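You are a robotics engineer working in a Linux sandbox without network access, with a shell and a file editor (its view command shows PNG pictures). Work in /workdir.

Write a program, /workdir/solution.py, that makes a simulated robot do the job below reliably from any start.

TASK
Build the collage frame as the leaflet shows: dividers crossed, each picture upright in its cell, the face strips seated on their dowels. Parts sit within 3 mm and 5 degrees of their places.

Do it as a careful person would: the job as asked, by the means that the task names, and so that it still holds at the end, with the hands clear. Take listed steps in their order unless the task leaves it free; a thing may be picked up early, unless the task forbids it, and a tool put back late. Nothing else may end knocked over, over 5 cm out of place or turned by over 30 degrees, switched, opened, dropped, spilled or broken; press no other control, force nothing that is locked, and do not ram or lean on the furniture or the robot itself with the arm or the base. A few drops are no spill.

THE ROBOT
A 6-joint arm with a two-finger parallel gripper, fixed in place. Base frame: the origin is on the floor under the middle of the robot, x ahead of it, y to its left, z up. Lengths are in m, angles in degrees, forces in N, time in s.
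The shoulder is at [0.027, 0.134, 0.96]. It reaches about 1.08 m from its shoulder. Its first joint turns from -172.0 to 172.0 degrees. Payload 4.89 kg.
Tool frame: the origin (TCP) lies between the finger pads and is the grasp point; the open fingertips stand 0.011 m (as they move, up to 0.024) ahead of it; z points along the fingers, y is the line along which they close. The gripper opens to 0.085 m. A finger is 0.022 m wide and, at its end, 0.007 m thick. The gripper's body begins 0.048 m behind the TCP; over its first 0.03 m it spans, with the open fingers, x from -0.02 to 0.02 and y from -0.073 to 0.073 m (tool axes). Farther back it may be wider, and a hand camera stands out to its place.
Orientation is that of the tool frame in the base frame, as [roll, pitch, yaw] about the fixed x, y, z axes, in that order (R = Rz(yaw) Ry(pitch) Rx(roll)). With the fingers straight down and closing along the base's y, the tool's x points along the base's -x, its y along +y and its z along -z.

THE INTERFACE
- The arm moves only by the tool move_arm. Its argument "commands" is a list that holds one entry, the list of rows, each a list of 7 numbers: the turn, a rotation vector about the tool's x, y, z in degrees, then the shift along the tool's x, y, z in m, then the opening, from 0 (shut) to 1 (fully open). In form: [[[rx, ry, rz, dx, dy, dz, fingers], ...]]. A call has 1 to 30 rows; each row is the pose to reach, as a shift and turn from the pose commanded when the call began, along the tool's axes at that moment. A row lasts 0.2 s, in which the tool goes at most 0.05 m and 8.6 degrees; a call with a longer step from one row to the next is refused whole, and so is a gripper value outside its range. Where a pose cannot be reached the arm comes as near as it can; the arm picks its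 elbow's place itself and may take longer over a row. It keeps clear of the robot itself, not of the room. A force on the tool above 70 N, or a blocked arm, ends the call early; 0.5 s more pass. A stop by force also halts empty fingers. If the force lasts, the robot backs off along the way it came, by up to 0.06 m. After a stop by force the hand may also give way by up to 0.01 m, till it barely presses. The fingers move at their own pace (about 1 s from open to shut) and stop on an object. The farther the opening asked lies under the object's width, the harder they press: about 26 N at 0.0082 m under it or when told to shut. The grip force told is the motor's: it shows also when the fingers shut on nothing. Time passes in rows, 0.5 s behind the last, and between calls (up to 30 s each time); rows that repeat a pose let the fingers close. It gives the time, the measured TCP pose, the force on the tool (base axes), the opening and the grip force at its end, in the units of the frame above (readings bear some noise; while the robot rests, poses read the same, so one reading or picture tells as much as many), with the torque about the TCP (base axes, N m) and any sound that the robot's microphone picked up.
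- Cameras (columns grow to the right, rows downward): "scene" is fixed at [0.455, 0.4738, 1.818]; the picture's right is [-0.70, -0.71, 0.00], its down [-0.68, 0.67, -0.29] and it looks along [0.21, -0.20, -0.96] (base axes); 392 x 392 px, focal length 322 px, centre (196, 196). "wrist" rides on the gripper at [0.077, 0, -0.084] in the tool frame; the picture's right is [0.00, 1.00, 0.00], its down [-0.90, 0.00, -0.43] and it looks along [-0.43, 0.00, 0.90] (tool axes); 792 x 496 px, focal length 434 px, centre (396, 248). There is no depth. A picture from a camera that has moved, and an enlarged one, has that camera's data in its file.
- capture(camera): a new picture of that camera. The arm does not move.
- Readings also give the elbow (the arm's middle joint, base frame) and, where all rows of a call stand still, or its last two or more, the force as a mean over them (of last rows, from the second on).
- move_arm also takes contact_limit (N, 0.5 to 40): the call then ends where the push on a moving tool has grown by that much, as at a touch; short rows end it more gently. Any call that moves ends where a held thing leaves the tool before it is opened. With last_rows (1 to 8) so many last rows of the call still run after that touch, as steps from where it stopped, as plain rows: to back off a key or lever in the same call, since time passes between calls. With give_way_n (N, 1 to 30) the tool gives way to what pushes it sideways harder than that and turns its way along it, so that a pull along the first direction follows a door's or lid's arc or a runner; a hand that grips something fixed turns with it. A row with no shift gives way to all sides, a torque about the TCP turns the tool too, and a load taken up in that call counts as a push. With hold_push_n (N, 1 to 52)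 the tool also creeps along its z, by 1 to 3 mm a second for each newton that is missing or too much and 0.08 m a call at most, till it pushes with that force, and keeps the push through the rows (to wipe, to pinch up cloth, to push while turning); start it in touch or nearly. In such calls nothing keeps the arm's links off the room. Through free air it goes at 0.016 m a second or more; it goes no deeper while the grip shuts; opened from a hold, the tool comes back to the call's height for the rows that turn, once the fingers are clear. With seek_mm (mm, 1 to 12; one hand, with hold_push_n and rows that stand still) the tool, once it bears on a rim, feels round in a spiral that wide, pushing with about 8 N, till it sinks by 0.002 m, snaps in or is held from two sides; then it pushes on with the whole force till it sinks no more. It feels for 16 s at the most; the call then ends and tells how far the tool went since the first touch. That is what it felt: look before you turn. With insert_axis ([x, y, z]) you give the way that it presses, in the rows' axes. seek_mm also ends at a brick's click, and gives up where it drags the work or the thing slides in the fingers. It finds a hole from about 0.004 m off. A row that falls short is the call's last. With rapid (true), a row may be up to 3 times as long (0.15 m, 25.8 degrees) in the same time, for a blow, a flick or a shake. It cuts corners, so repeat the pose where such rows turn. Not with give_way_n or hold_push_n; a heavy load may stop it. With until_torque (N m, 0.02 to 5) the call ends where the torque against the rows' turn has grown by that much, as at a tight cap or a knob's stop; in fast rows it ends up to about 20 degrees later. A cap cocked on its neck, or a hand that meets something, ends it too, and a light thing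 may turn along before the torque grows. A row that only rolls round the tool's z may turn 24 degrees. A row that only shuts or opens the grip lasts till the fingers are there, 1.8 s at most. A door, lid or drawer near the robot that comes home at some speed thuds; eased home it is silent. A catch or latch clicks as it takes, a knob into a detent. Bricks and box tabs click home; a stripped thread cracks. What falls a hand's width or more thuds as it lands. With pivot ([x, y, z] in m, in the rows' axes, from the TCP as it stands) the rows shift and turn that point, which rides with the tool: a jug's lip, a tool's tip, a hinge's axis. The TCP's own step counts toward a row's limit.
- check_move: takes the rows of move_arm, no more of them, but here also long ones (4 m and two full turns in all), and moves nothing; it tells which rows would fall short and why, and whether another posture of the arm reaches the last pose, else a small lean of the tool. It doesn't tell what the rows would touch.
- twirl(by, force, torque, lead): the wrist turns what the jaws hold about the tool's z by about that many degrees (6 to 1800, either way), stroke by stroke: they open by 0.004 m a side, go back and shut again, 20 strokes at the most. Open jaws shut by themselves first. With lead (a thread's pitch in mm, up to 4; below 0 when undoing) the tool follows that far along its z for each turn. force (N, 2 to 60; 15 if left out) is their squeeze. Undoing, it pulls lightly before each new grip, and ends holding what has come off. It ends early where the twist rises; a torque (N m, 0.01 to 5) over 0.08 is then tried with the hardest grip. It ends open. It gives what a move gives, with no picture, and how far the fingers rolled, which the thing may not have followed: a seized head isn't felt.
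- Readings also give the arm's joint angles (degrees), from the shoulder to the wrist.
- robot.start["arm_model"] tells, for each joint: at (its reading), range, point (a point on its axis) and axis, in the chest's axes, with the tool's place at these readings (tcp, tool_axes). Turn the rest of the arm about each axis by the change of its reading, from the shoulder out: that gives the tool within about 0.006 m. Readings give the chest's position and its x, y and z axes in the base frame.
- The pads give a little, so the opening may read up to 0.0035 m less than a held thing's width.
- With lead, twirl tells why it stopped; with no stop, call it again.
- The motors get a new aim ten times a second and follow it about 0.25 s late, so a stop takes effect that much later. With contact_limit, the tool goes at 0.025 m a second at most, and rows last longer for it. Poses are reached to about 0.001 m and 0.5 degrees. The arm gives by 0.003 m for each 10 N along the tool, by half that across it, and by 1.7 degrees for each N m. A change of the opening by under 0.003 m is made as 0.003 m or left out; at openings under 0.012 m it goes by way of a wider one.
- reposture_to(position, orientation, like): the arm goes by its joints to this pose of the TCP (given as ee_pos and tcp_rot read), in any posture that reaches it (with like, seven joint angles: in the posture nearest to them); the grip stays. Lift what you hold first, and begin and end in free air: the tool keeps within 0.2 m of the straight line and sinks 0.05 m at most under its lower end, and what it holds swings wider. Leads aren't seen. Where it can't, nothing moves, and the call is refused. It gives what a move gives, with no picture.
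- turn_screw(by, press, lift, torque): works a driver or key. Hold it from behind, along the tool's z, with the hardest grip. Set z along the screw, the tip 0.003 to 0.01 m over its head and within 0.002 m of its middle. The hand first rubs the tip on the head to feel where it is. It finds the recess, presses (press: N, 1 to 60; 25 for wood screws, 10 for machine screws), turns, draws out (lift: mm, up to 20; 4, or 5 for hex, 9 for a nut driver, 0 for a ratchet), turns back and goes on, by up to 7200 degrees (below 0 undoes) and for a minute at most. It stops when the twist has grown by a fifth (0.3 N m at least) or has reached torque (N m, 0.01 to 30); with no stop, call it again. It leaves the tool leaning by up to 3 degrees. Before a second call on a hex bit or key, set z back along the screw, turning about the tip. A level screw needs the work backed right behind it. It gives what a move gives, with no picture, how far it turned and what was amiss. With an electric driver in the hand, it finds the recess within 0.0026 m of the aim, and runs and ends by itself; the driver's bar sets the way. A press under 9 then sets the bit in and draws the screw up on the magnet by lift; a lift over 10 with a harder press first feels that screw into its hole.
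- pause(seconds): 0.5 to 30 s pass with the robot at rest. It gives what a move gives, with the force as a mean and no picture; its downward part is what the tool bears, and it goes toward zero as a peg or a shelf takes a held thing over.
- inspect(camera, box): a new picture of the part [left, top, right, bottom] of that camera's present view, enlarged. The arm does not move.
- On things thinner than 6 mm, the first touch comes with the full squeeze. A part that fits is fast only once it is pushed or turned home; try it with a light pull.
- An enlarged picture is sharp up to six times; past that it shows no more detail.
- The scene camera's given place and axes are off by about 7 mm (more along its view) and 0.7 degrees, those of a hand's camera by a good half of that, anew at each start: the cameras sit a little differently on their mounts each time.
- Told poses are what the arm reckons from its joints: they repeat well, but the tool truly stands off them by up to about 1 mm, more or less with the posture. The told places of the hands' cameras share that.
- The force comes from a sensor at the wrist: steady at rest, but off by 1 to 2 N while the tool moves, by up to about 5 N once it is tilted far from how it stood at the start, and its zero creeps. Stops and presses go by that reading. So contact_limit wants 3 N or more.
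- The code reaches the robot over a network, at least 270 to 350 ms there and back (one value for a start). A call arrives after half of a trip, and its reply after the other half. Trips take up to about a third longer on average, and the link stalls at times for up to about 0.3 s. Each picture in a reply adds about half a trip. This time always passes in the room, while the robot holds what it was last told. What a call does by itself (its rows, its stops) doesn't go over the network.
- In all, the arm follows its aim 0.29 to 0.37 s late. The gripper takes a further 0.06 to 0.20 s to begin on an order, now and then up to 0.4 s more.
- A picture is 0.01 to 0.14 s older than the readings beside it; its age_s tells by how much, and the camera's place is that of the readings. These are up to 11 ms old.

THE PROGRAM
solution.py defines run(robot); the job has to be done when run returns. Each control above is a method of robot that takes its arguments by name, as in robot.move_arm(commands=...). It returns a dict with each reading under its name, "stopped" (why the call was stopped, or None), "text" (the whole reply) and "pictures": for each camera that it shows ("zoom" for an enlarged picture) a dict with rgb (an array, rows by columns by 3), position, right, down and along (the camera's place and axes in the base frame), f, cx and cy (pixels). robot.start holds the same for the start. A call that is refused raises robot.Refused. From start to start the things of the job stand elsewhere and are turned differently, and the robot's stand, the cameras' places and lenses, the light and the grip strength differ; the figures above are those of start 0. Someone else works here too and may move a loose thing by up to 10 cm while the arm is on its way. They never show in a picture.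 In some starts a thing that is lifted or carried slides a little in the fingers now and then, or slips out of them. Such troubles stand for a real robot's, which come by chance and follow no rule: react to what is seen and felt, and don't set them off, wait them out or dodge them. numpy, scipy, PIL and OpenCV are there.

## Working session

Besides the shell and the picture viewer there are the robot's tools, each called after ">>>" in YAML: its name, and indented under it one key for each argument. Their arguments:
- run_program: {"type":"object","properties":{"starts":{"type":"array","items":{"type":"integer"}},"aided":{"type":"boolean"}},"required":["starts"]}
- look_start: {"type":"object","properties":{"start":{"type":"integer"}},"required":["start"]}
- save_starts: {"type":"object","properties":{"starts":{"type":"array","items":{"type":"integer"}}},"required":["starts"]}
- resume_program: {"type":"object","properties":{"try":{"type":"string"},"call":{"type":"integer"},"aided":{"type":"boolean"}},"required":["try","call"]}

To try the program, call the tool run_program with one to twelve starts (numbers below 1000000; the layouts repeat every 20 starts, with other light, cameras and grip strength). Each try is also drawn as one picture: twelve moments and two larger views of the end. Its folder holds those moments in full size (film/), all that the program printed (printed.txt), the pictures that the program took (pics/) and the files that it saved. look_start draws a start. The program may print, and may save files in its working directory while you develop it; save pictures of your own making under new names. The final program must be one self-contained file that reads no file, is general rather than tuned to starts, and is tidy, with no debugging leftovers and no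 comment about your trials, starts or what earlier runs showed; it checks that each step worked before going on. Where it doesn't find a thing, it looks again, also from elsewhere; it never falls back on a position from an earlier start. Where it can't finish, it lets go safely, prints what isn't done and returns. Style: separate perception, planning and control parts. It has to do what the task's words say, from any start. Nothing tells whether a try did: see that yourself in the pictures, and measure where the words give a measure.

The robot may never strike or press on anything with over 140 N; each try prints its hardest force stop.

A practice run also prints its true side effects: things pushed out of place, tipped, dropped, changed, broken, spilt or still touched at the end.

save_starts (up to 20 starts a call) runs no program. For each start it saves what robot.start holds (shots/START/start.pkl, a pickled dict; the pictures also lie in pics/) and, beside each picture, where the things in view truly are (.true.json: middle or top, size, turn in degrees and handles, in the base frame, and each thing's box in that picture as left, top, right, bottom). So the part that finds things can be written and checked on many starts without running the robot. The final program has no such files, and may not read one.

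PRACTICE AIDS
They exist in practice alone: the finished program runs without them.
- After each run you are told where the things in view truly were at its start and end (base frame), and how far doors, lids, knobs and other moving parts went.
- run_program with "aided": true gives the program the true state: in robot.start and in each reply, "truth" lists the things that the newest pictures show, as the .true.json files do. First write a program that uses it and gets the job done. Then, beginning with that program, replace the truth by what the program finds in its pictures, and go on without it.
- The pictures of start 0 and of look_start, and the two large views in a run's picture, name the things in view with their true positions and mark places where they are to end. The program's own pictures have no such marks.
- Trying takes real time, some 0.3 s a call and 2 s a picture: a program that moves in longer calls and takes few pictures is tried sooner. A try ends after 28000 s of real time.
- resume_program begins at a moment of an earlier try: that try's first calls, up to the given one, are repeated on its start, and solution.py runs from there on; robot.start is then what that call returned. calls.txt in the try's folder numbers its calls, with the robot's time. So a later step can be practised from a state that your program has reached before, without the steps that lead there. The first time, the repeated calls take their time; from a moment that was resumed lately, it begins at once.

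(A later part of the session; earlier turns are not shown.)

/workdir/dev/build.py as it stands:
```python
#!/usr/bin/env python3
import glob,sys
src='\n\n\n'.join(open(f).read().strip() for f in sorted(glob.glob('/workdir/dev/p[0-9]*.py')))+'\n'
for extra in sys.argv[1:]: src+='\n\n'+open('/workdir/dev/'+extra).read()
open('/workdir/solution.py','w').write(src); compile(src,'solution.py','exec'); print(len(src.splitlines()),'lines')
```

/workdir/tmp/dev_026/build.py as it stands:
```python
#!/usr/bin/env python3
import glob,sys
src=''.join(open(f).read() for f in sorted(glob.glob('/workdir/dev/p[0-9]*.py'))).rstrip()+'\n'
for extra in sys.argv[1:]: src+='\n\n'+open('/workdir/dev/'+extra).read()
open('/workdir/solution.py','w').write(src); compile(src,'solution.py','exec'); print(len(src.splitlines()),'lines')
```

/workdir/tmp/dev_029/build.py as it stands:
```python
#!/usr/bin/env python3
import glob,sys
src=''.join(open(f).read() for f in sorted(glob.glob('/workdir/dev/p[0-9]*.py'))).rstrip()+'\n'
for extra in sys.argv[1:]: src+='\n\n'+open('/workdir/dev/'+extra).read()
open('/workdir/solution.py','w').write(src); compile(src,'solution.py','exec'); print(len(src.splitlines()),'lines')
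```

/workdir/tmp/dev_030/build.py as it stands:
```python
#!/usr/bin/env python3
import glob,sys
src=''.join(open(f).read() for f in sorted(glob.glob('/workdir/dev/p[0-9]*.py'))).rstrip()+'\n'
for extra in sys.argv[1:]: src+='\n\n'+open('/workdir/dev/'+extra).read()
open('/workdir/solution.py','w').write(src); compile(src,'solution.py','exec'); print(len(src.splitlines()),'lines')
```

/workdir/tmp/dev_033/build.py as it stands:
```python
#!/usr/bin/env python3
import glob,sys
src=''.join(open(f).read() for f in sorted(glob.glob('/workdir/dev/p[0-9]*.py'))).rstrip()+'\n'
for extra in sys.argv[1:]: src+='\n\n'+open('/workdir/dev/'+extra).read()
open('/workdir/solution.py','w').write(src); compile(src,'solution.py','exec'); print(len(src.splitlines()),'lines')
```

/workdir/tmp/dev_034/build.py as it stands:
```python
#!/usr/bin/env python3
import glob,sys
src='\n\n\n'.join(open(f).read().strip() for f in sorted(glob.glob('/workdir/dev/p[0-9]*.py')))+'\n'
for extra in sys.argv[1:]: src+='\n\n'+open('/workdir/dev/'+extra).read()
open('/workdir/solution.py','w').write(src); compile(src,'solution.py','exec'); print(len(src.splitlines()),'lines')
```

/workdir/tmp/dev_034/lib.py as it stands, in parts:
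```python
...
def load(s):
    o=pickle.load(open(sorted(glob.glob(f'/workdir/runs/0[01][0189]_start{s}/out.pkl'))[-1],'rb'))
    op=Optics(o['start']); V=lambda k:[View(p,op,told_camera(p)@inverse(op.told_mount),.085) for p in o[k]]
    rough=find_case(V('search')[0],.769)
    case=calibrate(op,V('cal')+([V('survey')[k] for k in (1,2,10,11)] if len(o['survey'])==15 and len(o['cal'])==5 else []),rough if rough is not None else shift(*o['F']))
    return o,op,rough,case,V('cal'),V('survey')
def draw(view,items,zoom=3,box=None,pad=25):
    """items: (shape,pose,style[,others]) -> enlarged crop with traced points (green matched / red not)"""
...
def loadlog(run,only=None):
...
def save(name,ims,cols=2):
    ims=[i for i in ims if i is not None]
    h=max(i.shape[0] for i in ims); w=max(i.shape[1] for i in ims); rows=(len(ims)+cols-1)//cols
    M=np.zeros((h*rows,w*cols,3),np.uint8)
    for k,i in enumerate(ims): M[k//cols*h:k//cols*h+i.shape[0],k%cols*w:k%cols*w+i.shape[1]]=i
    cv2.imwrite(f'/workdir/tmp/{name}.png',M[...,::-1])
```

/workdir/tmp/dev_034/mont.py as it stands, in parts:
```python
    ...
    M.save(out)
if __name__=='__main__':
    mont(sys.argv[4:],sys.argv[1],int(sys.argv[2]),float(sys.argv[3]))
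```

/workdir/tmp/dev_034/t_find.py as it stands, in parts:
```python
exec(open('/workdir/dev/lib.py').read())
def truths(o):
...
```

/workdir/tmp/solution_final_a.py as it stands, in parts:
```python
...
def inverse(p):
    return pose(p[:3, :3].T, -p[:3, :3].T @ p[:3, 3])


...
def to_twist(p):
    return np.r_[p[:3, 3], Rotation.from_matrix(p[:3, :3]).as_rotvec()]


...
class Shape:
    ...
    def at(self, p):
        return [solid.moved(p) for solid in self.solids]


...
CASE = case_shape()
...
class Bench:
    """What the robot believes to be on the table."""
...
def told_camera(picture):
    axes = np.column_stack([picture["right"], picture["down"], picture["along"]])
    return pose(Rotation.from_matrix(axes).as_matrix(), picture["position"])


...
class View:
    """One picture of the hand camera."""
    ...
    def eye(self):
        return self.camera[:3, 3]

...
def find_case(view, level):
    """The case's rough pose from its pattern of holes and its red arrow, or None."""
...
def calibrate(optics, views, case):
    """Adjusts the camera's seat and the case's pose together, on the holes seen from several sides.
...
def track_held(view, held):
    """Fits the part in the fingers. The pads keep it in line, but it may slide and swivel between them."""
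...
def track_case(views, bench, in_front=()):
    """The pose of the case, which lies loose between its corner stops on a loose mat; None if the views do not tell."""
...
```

View /workdir/tmp/a244.png

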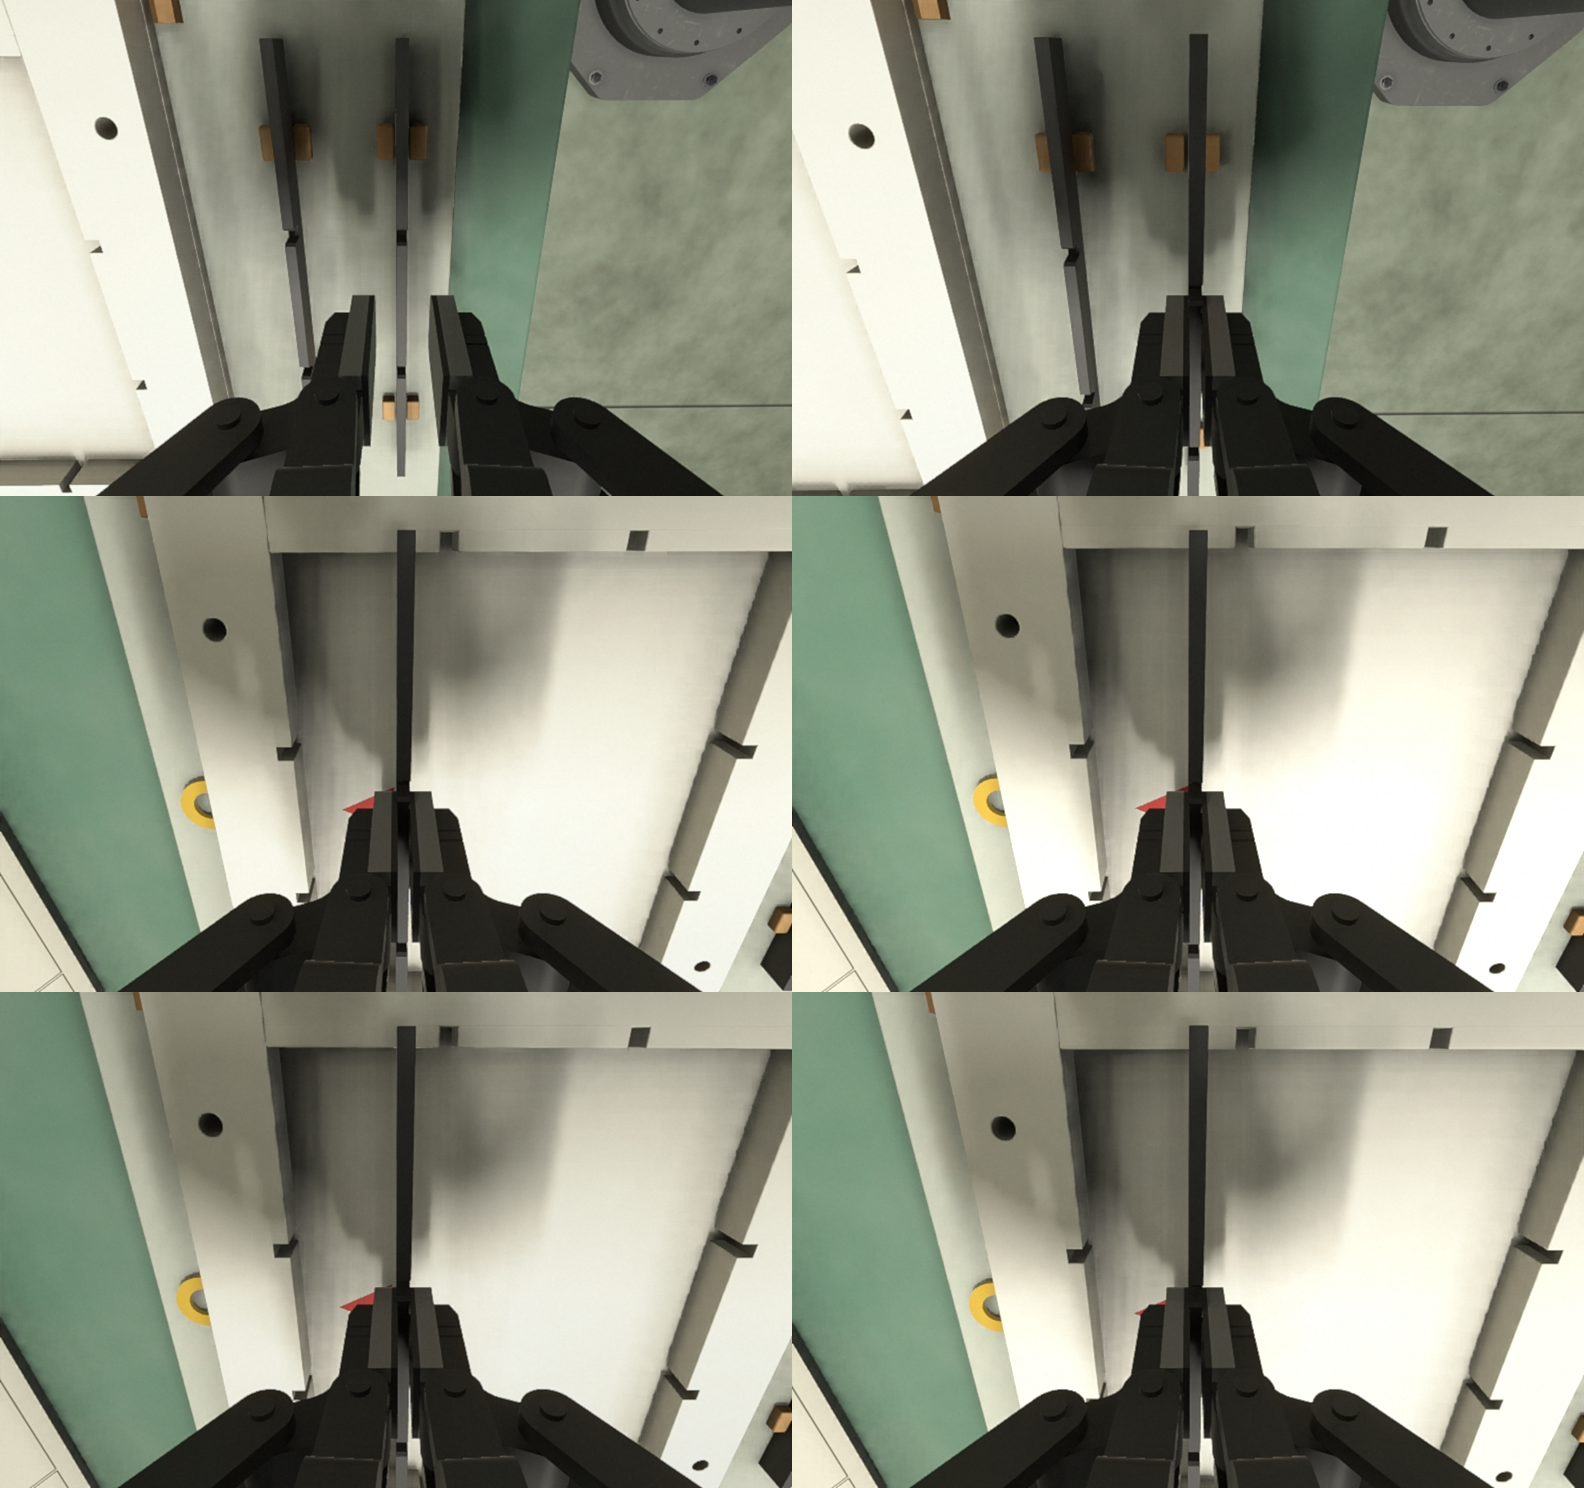

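>>> run_program:
  starts: [244]
  aided: true

```text
start 244: the program ran to its end; ended at 1247 s after 567 calls; force stops 0; side effects: none; picture: runs/037_start244/film.png
truly, at the start (base frame, m): long divider middle [0.525, 0.218, 0.756], turned -90.0 degrees; long divider middle [0.485, 0.218, 0.756], turned -90.0 degrees; short divider middle [0.515, 0.498, 0.756], turned -90.0 degrees; short divider middle [0.48, 0.498, 0.756], turned -90.0 degrees; picture block middle [0.458, -0.065, 0.756], turned -114.0 degrees; picture block middle [0.734, -0.067, 0.758], turned 165.0 degrees; picture block middle [0.561, -0.046, 0.758], turned 106.0 degrees; picture block middle [0.808, -0.169, 0.755], turned -121.0 degrees; picture block middle [0.492, -0.142, 0.758], turned -173.0 degrees; picture block middle [0.628, 0.05, 0.758], turned -27.0 degrees; picture block middle [0.64, -0.08, 0.758], turned 161.0 degrees; picture block middle [0.656, -0.162, 0.758], turned 122.0 degrees; picture block middle [0.521, -0.222, 0.756], turned 137.0 degrees; long face strip middle [0.665, 0.406, 0.764], turned 0.0 degrees; short face strip middle [0.665, 0.474, 0.764], turned 0.0 degrees; long face strip middle [0.648, 0.657, 0.761], turned -29.0 degrees
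truly, at the end (base frame, m): long divider middle [0.64, 0.218, 0.762], turned -90.0 degrees; long divider middle [0.69, 0.218, 0.762], turned -90.0 degrees; short divider middle [0.665, 0.249, 0.762], turned -180.0 degrees; short divider middle [0.665, 0.187, 0.762], turned -180.0 degrees; picture block middle [0.714, 0.28, 0.764], turned -90.0 degrees; picture block middle [0.714, 0.219, 0.764], turned -90.0 degrees; picture block middle [0.714, 0.157, 0.764], turned -90.0 degrees; picture block middle [0.665, 0.279, 0.764], turned -90.0 degrees; picture block middle [0.666, 0.218, 0.764], turned -90.0 degrees; picture block middle [0.665, 0.157, 0.764], turned -90.0 degrees; picture block middle [0.616, 0.28, 0.764], turned -90.0 degrees; picture block middle [0.615, 0.219, 0.764], turned -90.0 degrees; picture block middle [0.616, 0.157, 0.764], turned -90.0 degrees; long face strip middle [0.578, 0.218, 0.773], turned -90.0 degrees; short face strip middle [0.665, 0.113, 0.773], turned 0.0 degrees; long face strip middle [0.752, 0.218, 0.773], turned 90.0 degrees
long face strip: the part slipped out of the fingers
The frame is built.
filled 17 mishaps 1 real 1039
```

```bash
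cd /workdir; python3 dev/build.py; head -40 runs/037_start244/events.txt | cut -c1-200
cat > tmp/t_244.py <<'EOF'
import json
exec(open('/workdir/dev/lib.py').read())
L,op,vs=loadlog('037_start244',only=set())
d='/workdir/runs/036_start244/pics/'
def V(n,width=.085):
    p=json.load(open(d+f'{n:03d}_wrist.json')); p['rgb']=cv2.imread(d+f'{n:03d}_wrist.png')[...,::-1].copy()
    return View(p,op,told_camera(p)@inverse(op.told_mount),width)
tw=lambda t:np.r_[t[:3]*1e3,np.degrees(t[3:])].round(2).tolist()
if __name__=='__main__':
    e0=op.error.copy(); print('error 037',tw(to_twist(e0)))
    op.error=np.eye(4); op.gains=np.ones(3)
    rough=find_case(V(2),.769)
    case=calibrate(op,[V(n) for n in (5,7,10,12,15,17)],rough); print('error 036',tw(to_twist(op.error)))
    print('case',tw(to_twist(case)),'037',tw(to_twist(vs[10].case)))
    bench=Bench(case)
    held=next(v.held for v in vs if v.held); print('held',tw(to_twist(held.pose)))
    ims=[]
    for n in (73,78,90,107,117,125,133,145,160,169,181):
        v=V(n,.003)
        fit=track_held(v,held); held.pose=inverse(v.tool)@fit.pose
        c=track_case([v],bench,[replace(held,pose=fit.pose)]) if n>73 else None
        if c is not None: bench.case=c
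        print(n,'q%.2f'%fit.quality,'held',tw(to_twist(held.pose))[:3],'case',c is not None and tw(to_twist(c)))
        if n in (78,125,181): ims.append(draw(v,[(held.kind.shape,fit.pose,'dark'),(CASE,bench.case,'light',held.kind.shape.at(fit.pose))],zoom=5,box=(350,10,500,90)))
    save('b244',ims,2)
EOF
OMP_NUM_THREADS=1 OPENBLAS_NUM_THREADS=1 python3 tmp/t_244.py
```

```text
2124 lines
[47 85s] stock 16 missing ['pink picture']
[52 124s]  again long divider [23, 24] ('long divider', 0.97, [-179.86, 0.22, -13.01, -0.11, 0.22, 89.92], 'TRUE d[0.2, -0.8, 0.1] dyaw 0.0 tilt 0/0.2')
[52 124s] PICK long divider cost 0.0 open 16 [-16.4, 0.0, 21.48, 0.0, 0.0, 0.0]
[55 132s]   lying v25 q0.84 [-0.3, 0.33, 0.04, -0.03, -0.1, 0.07]
[56 136s]   feel False [0.4, -0.1, 0.2] [-0.2, 0.2, 0.3]
[59 140s]   held v26 q0.85 [-0.2, 0.25, 0.0, -0.01, -0.0, 0.0] w4.0 at [-180.41, 0.14, 12.62] TRUE d[0.7, -0.7, -0.6] dyaw -0.3 tilt 0/0.2
[61 146s]   feel True [-0.0, 0.1, 5.3] [0.0, 0.4, 0.9]
[62 148s]   levelled [-16.6, 0.25, 21.75]
[63 148s]   held v27 q0.89 [0.0, 0.04, 0.0, -0.01, -0.0, -0.0] w4.0 at [36.15, 0.15, 16.7] TRUE d[1.2, 0.0, -0.8] dyaw -0.3 tilt 0/0.0
[63 148s]   case v27 [-0.4, -0.12, 0.27, -0.03, 0.02, 0.0]
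[67 160s]   line_up False [2.5, 2.6, 2.8, 0.8]
[68 163s]   feel False [0.2, 0.2, 0.4] [0.0, 0.8, -0.2]
[68 163s]   height 0.5
[75 177s]   case v28 [0.49, 0.34, -0.12, -0.01, -0.05, 0.0]
[75 177s]   seat v28 q0.67 [0.16, 0.32, -0.21, 1.57, -0.06, -0.13] TRUE d[0.2, -0.9, -0.0] dyaw 0.1 tilt 0/1.6
[75 177s]   height -0.1
[75 177s] SEATED long divider
[80 184s]  again long divider [30, 31] ('long divider', 0.97, [-139.8, -0.18, -13.26, -0.72, -0.93, 90.08], 'TRUE d[0.0, -0.7, 0.2] dyaw -0.2 tilt 0/1.1')
[80 184s] PICK long divider cost 0.0 open 16 [-16.4, 0.0, 21.48, 0.0, 0.0, 0.0]
[83 192s]   lying v32 q0.84 [-0.36, 0.45, -0.0, 0.05, 0.01, -0.11]
[85 197s]   feel False [-0.2, 0.8, -0.1] [-0.4, 0.7, 1.0]
[88 202s]   held v33 q0.88 [0.41, 0.24, 0.0, -0.01, -0.0, 0.0] w4.0 at [-140.33, -0.98, 10.96] TRUE d[0.6, -0.9, 1.0] dyaw -0.1 tilt 1/1.1
[90 207s]   feel True [0.2, -0.1, 4.3] [-1.0, 0.3, 1.3]
[91 209s]   levelled [-16.0, 0.25, 20.79]
[92 209s]   held v34 q0.89 [-0.05, 0.01, 0.0, -0.01, -0.0, -0.0] w4.0 at [-12.48, 0.1, 16.8] TRUE d[0.7, -0.1, 0.0] dyaw -0.1 tilt 0/0.3
[92 209s]   case v34 [-0.48, -0.32, -0.08, 0.02, -0.0, 0.01]
[93 212s]   line_up False [0.5]
[94 215s]   feel False [0.3, -0.2, 0.1] [0.1, 1.0, 0.4]
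[94 215s]   height 0.5
[101 229s]   case v35 [0.31, 0.26, -0.03, -0.03, -0.1, -0.04]
[101 229s]   seat v35 q0.62 [0.15, 0.37, -0.53, 1.98, -0.03, -0.01] TRUE d[-0.3, -0.8, 0.5] dyaw -0.0 tilt 0/2.1
[101 229s]   height -0.4
[101 229s] SEATED long divider
[106 237s]  again short divider [37, 38] ('short divider', 0.87, [-184.9, 279.81, -12.37, 0.75, 0.46, 90.06], 'TRUE d[0.4, -0.7, -0.2] dyaw -0.1 tilt 0/0.6')
[106 237s] PICK short divider cost 0.0 open 16 [1.6, 0.0, 21.48, 0.0, 0.0, 0.0]
[109 244s]   lying v39 q0.85 [-0.29, 0.58, -0.01, 0.06, 0.0, -0.12]
[111 250s]   feel False [-0.1, -0.3, 0.1] [-0.2, 0.3, 1.6]
[114 254s]   held v40 q0.89 [-0.27, 0.34, 0.0, -0.01, -0.0, 0.0] w4.0 at [-185.94, 279.56, 12.69] TRUE d[0.6, -0.4, -0.2] dyaw -0.2 tilt 0/0.6
[116 261s]   feel True [-0.4, -0.7, 5.3] [-0.9, 0.0, 2.0]
[117 263s]   levelled [1.33, 0.34, 21.83]
error 037 [-1.55, 1.4, -2.23, 0.3, 0.17, -0.02]Traceback (most recent call last):
  File "/workdir/tmp/t_244.py", line 13, in <module>
    case=calibrate(op,[V(n) for n in (5,7,10,12,15,17)],rough); print('error 036',tw(to_twist(op.error)))
  File "/workdir/dev/p3a_view.py", line 177, in calibrate
    spots = [view.dark_spots(3.2 * MM * view.scale(case[:3, 3])) for view in views]
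                                                   ~~~~^^^^^^^
TypeError: 'NoneType' object is not subscriptable
```

```bash
cd /workdir; sed -i 's/rough=find_case(V(2),.769)/rough=find_case(V(5),.769); print(rough is not None)/; s/for n in (5,7,10,12,15,17)/for n in (7,10,12,15,17,20)/' tmp/t_244.py; OMP_NUM_THREADS=1 OPENBLAS_NUM_THREADS=1 python3 tmp/t_244.py; cat runs/036_start244/pics/002_wrist.json; cat runs/036_start244/pics/005_wrist.json
```

```text
error 037 [-1.55, 1.4, -2.23, 0.3, 0.17, -0.02]
True
error 036 [-2.33, 1.16, -2.01, 0.32, 0.16, -0.02]
case [664.48, 218.08, 768.64, -0.0, -0.03, 0.05] 037 [664.68, 218.81, 769.03, 0.05, -0.03, 0.07]
held [-16.4, 0.0, 21.48, 0.0, 180.0, 0.0]
73 q0.88 held [-15.48, -0.47, 21.48] case False
78 q0.89 held [-15.49, -0.5, 21.48] case [664.21, 217.99, 768.85, -0.03, -0.04, 0.06]
90 q0.89 held [-15.5, -0.52, 21.48] case [664.29, 218.09, 768.7, -0.03, -0.03, 0.04]
107 q0.89 held [-15.53, -0.5, 21.48] case [664.53, 218.33, 768.62, -0.04, -0.02, 0.04]
117 q0.89 held [-15.5, -0.5, 21.48] case [664.5, 218.28, 768.72, -0.06, -0.04, 0.05]
125 q0.89 held [-15.5, -0.48, 21.48] case [664.49, 218.0, 768.71, -0.06, -0.03, 0.05]
133 q0.89 held [-15.47, -0.46, 21.48] case [664.61, 217.96, 768.79, -0.06, -0.03, 0.04]
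145 q0.89 held [-15.51, -0.46, 21.48] case [664.6, 218.05, 768.57, -0.06, -0.04, 0.05]
160 q0.89 held [-15.53, -0.45, 21.48] case [664.49, 218.11, 768.59, -0.07, -0.04, 0.08]
169 q0.89 held [-15.39, -0.45, 21.49] case [664.44, 218.1, 768.63, -0.06, -0.03, 0.04]
181 q0.89 held [-15.46, -0.43, 21.52] case [664.68, 218.11, 768.53, -0.06, -0.03, 0.04]
{"position": [0.6559, 0.1699, 1.2572], "right": [0.0017, 1.0, -0.0001], "down": [0.9273, -0.0014, 0.3741], "along": [0.3741, -0.0008, -0.9273], "f": 433.8, "cx": 396.0, "cy": 248.0, "age_s": 0.053}{"position": [0.6055, 0.4194, 1.2444], "right": [0.0005, 1.0, 0.0008], "down": [0.8831, -0.0008, 0.4692], "along": [0.4692, 0.0004, -0.8831], "f": 433.8, "cx": 396.0, "cy": 248.0, "age_s": 0.054}
```

```bash
cd /workdir; cat > solution.py <<'EOF'
import numpy as np, cv2
def run(robot):
    s=robot.start
    print({k:s.get(k) for k in ('ee_pos','tcp_rot','force','torque','gripper_width','finger_force','stopped')})
    r=robot.capture(camera='wrist')
    for t in r.get('truth',[]):
        if 'divider' in str(t.get('name',t)) or 'case' in str(t): print({k:v for k,v in t.items() if k not in('box',)})
    robot.inspect(camera='wrist',box=[340,0,472,83])
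    robot.inspect(camera='wrist',box=[340,400,472,483])
EOF
sed -n 60,72p runs/036_start244/calls.txt
```

```text
60 144.2 s move_arm
61 145.7 s move_arm
62 146.1 s capture
63 148.9 s move_arm
64 152.0 s move_arm
65 155.2 s move_arm
66 158.3 s move_arm
67 161.0 s move_arm
68 162.9 s move_arm
69 164.9 s move_arm
70 167.4 s move_arm
71 169.0 s move_arm
72 169.3 s capture
```

>>> resume_program:
  try: "036_start244"
  call: 67
  aided: true

```text
start 244: the program ran to its end; ended at 163 s after 3 calls; force stops 0; side effects: collage divider is still touched; picture: runs/038_start244/film.png
truly, at the start (base frame, m): long divider middle [0.525, 0.218, 0.756], turned -90.0 degrees; long divider middle [0.485, 0.218, 0.756], turned -90.0 degrees; short divider middle [0.515, 0.498, 0.756], turned -90.0 degrees; short divider middle [0.48, 0.498, 0.756], turned -90.0 degrees; picture block middle [0.458, -0.065, 0.756], turned -114.0 degrees; picture block middle [0.734, -0.067, 0.758], turned 165.0 degrees; picture block middle [0.561, -0.046, 0.758], turned 106.0 degrees; picture block middle [0.808, -0.169, 0.755], turned -121.0 degrees; picture block middle [0.492, -0.142, 0.758], turned -173.0 degrees; picture block middle [0.628, 0.05, 0.758], turned -27.0 degrees; picture block middle [0.64, -0.08, 0.758], turned 161.0 degrees; picture block middle [0.656, -0.162, 0.758], turned 122.0 degrees; picture block middle [0.521, -0.222, 0.756], turned 137.0 degrees; long face strip middle [0.665, 0.406, 0.764], turned 0.0 degrees; short face strip middle [0.665, 0.474, 0.764], turned 0.0 degrees; long face strip middle [0.648, 0.657, 0.761], turned -29.0 degrees
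truly, at the end (base frame, m): long divider middle [0.525, 0.218, 0.756], turned -90.0 degrees; long divider middle [0.69, 0.218, 0.769], turned -90.0 degrees; short divider middle [0.515, 0.498, 0.756], turned -90.0 degrees; short divider middle [0.48, 0.498, 0.756], turned -90.0 degrees; picture block middle [0.458, -0.065, 0.756], turned -113.0 degrees; picture block middle [0.561, -0.046, 0.758], turned 106.0 degrees; picture block middle [0.808, -0.169, 0.755], turned -121.0 degrees; picture block middle [0.628, 0.05, 0.758], turned -27.0 degrees; picture block middle [0.656, -0.162, 0.758], turned 122.0 degrees; picture block middle [0.521, -0.222, 0.756], turned 137.0 degrees; long face strip middle [0.665, 0.406, 0.764], turned 0.0 degrees; short face strip middle [0.665, 0.474, 0.764], turned 0.0 degrees; long face strip middle [0.648, 0.657, 0.761], turned -29.0 degrees; short face strip middle [0.665, 0.542, 0.764], turned 0.0 degrees; collage case middle [0.675, 0.218, 0.759], turned -90.0 degrees; collage job board middle [0.63, 0.218, 0.75], turned -90.0 degrees
{'ee_pos': [0.6898, 0.2032, 0.7888], 'tcp_rot': [179.9, 0.1, -90.0], 'force': [1.0, 0.8, 0.8], 'torque': [-0.02, 0.12, 0.0], 'gripper_width': 0.004, 'finger_force': 20.7, 'stopped': "stopped in row 9: the force on the tool changed by as much as was asked; the commanded pose now lies on the row's line, as far along as the tool got"}
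{'name': 'long divider', 'centre': [0.525, 0.218, 0.756], 'size': [0.189, 0.004, 0.014], 'yaw': -90.0, 'tilt': 0, 'foot_top_z': [0.749, 0.763]}
{'name': 'long divider', 'centre': [0.69, 0.218, 0.769], 'size': [0.189, 0.004, 0.014], 'yaw': -90.0, 'tilt': 4, 'foot_top_z': [0.755, 0.783]}
{'name': 'short divider', 'centre': [0.515, 0.498, 0.756], 'size': [0.153, 0.004, 0.014], 'yaw': -90.0, 'tilt': 0, 'foot_top_z': [0.749, 0.763]}
{'name': 'short divider', 'centre': [0.48, 0.498, 0.756], 'size': [0.153, 0.004, 0.014], 'yaw': -90.0, 'tilt': 0, 'foot_top_z': [0.749, 0.763]}
```

View /workdir/tmp/b244.png

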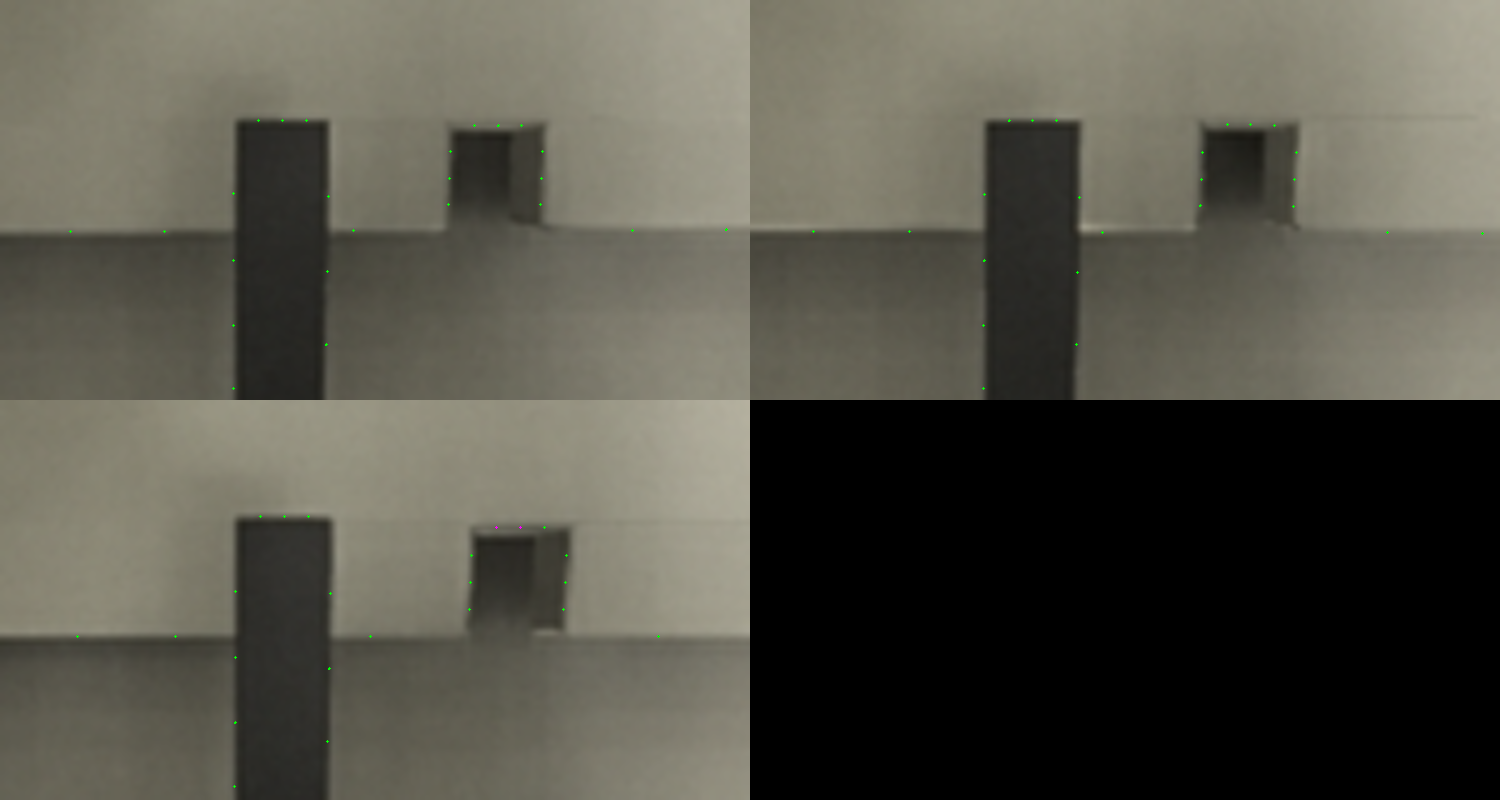

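```bash
cd /workdir; python3 dev/build.py; ls runs/038_start244/pics; OMP_NUM_THREADS=1 python3 - <<'EOF'
import cv2, numpy as np, glob
fs=sorted(glob.glob('/workdir/runs/038_start244/pics/*.png'))
print(fs)
ims=[cv2.resize(cv2.imread(f),(792,496)) for f in fs if 'scene' not in f][-3:]
ims=[(255*(i/255.)**0.6).astype(np.uint8) for i in ims]
while len(ims)<4: ims.append(np.zeros_like(ims[0]))
cv2.imwrite('/workdir/tmp/c244.png',np.vstack([np.hstack(ims[i:i+2]) for i in (0,2)]))
EOF
```

```text
2124 lines
086_wrist.json
086_wrist.png
087_zoom.json
087_zoom.png
088_zoom.json
088_zoom.png
['/workdir/runs/038_start244/pics/086_wrist.png', '/workdir/runs/038_start244/pics/087_zoom.png', '/workdir/runs/038_start244/pics/088_zoom.png']
```

View /workdir/tmp/c244.png

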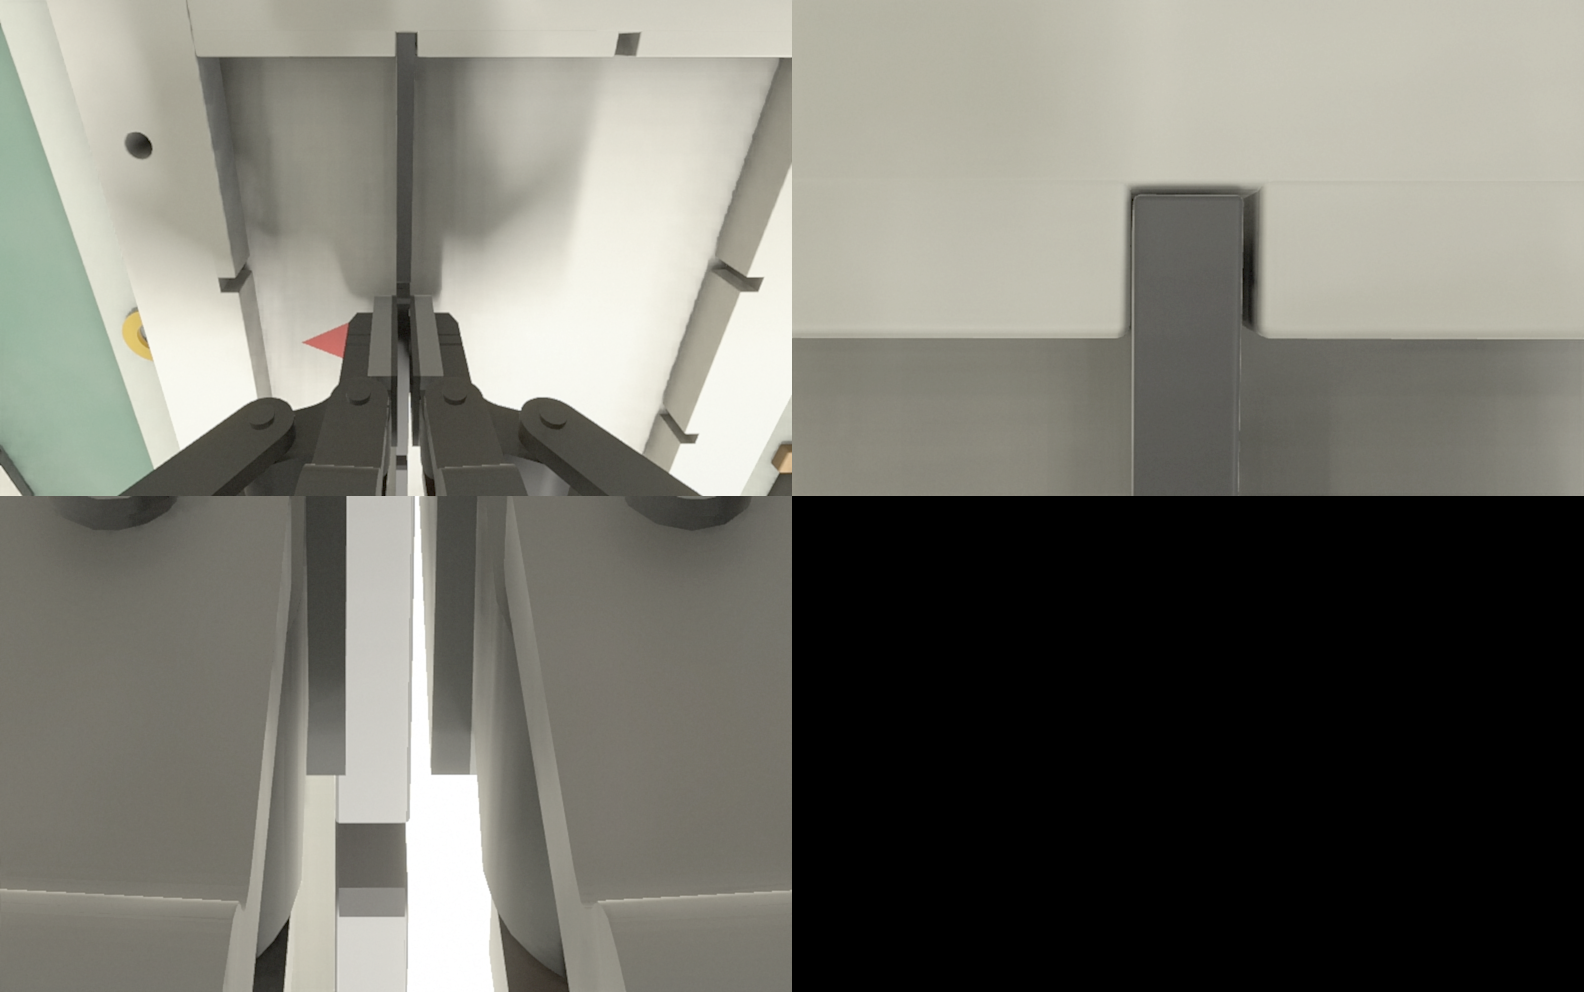

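```bash
cd /workdir
cat tmp/t_mc.py; nproc; free -g | head -2
```

```text
exec(open('/workdir/dev/lib.py').read())
from multiprocessing import Pool
def rest(kind,p,b):
    """drop p (level stance) on what is below"""
    sup=b.supports(); pts=apply(p,np.vstack([kind.shape.outline])); return raised(p,(sup.tops(pts)-pts[:,2]).max())
ST={'divider':[turn(X,r) for r in (0,90,90,-90,-90,180)],'block':[np.eye(4)]*3+[turn(X,180),turn(X,90),turn(Y,90)],'strip':[turn(X,r) for r in (-28,35,90,180,-28,35)]}
def one(a):
    s,seed=a; rng=np.random.default_rng(seed*100+s)
    run=sorted(r for r in glob.glob('/workdir/runs/0[23]*_start*') if int(r.split('start')[1])%20==s and os.path.exists(r+'/log.pkl') and r.split('/')[-1][:3]>='024')
    L,op,vs=loadlog(run[-1].split('/')[-1],range(22))
    b=Bench(vs[21].case); b.leaflet=find_leaflet(vs[1:22],b); pl=GraspPlanner(L['start'],op,b); out=[]; t0=time.time(); N=0
    hand=hand_points(.085)
    while time.time()-t0<int(sys.argv[1]):
        k=rng.choice([0,1,2,3,3,6,12,13,14,15,16]); place=b.places[k]; kind=place.kind; N+=1
        for i,q in enumerate(b.places): q.filled=i<k
        x,y=(rng.uniform(-.17,.08),rng.uniform(-.36,.42)) if rng.random()<.6 else (rng.uniform(-.06,.06),rng.uniform(-.08,.08))
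        j=rng.integers(6); b.loose=[]
        p=rest(kind,b.case@shift(x,y)@turn(Z,rng.uniform(0,360))@ST[kind.family][j],b); part=Part(kind,p,place.picture); steps=[]; first=apply(inverse(b.case),p[:3,3])
        for n in range(7):
            b.loose=[part]; ob=b.obstacles(part)
            outward=heading_of(part.pose[:3,3]-pl.kinematics.base); heading=outward+(heading_of(part.pose[:3,0])-outward)%180-90
            if any(pl.viewpoint(part.pose[:3,3],.22,heading,t) is None for t in (-12,32)): steps.append('NOVIEW')
            start=pl.viewpoint(part.pose[:3,3],.22,heading,32)
            def way(g):
                if pl.route(start,part.pose@g.hold@shift(z=-APPROACH),hand) is None: steps.append('NOROUTE')
            if plan:=pl.direct_grasp(part,place,ob):
                way(plan[0]); b.loose=[]; held=Part(kind,inverse(plan[0].hold)); H=HANDLING[kind.family]
                if pl.route(raised(part.pose@plan[0].hold,.025),raised(b.case@plan[1]@shift(y=-H.aside*MM),H.hover*MM+.009)@plan[0].hold,hand_points(plan[0].width,held)) is None: steps.append('NOCARRY')
                steps.append('done'); break
            elif g:=pl.edge_grasp(part,ob):
                way(g); b.loose=[]; held=Part(kind,inverse(g.hold)); f=pl.upswing(held)
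                if f is None: steps.append('NOSWING'); break
                if pl.route(raised(part.pose@g.hold,.025),f(-90),hand_points(.014,held)) is None: steps.append('NOCARRY')
                hold=make_hold(kind,-Z,Y,.014,0,0); c=Part(kind,f(-90)@inverse(hold)); ob=b.obstacles()
                spot=pl.parking(c,place,Grasp(hold,.004,.012),pl.free_spots(c,np.eye(4),ob),ob)
                if spot is None: steps.append('NOPARK'); break
                if pl.route(f(-90),raised(spot@hold,.02),hand_points(.004,Part(kind,inverse(hold)))) is None: steps.append('NOCARRY2')
                part=replace(part,pose=spot); steps.append('stand')
            elif plan:=pl.detour(part,place,ob):
                way(plan[0]); q=plan[1]; b.loose=[]
                if pl.route(raised(part.pose@plan[0].hold,.025),raised(q@plan[0].hold,.02),hand_points(plan[0].width,Part(kind,inverse(plan[0].hold)))) is None: steps.append('NOCARRY')
                d=lowest_axis(q); 
                if kind.family=='divider' and lean_of(q[:3,2])>20: d=Y*np.sign(-q[2,1])
                v=q[:3,:3]@d; ax=np.cross(v,-Z); R=from_twist(np.r_[0,0,0,unit(ax)*np.arcsin(min(np.linalg.norm(ax),1))]) if np.linalg.norm(ax)>1e-6 else np.eye(4)
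                part=replace(part,pose=rest(kind,pose(R[:3,:3]@q[:3,:3],q[:3,3]),b)); steps.append('detour%d'%lean_of(q[:3,2]))
            elif plan:=pl.slide_out(part,ob): part=replace(part,pose=shift(*plan[1])@part.pose); steps.append('slide'); part=replace(part,pose=rest(kind,part.pose@turn(X,90),replace(b,loose=[]))) if kind.family=='divider' and lean_of(part.pose[:3,2])>170 else part
            elif g:=pl.slanted_grasp(part,ob): steps+=['slant','done']; break
            else: steps.append('STUCK'); break
        if steps[-1]!='done' or any(x.isupper() for x in steps): out.append(f'  L{s} {kind.name} st{j} at {(first*1e3).round().astype(int).tolist()} h{heading_of(p[:3,0]):.0f} '+' '.join(steps))
    return '\n'.join([f'layout {s}: {N} cases']+out)
if __name__=='__main__':
    for r in Pool(2).imap(one,[(int(s),int(sys.argv[2])) for s in sys.argv[3:]]): print(r,flush=True)
2
               total        used        free      shared  buff/cache   available
Mem:               3           0           3           0           0           3
```

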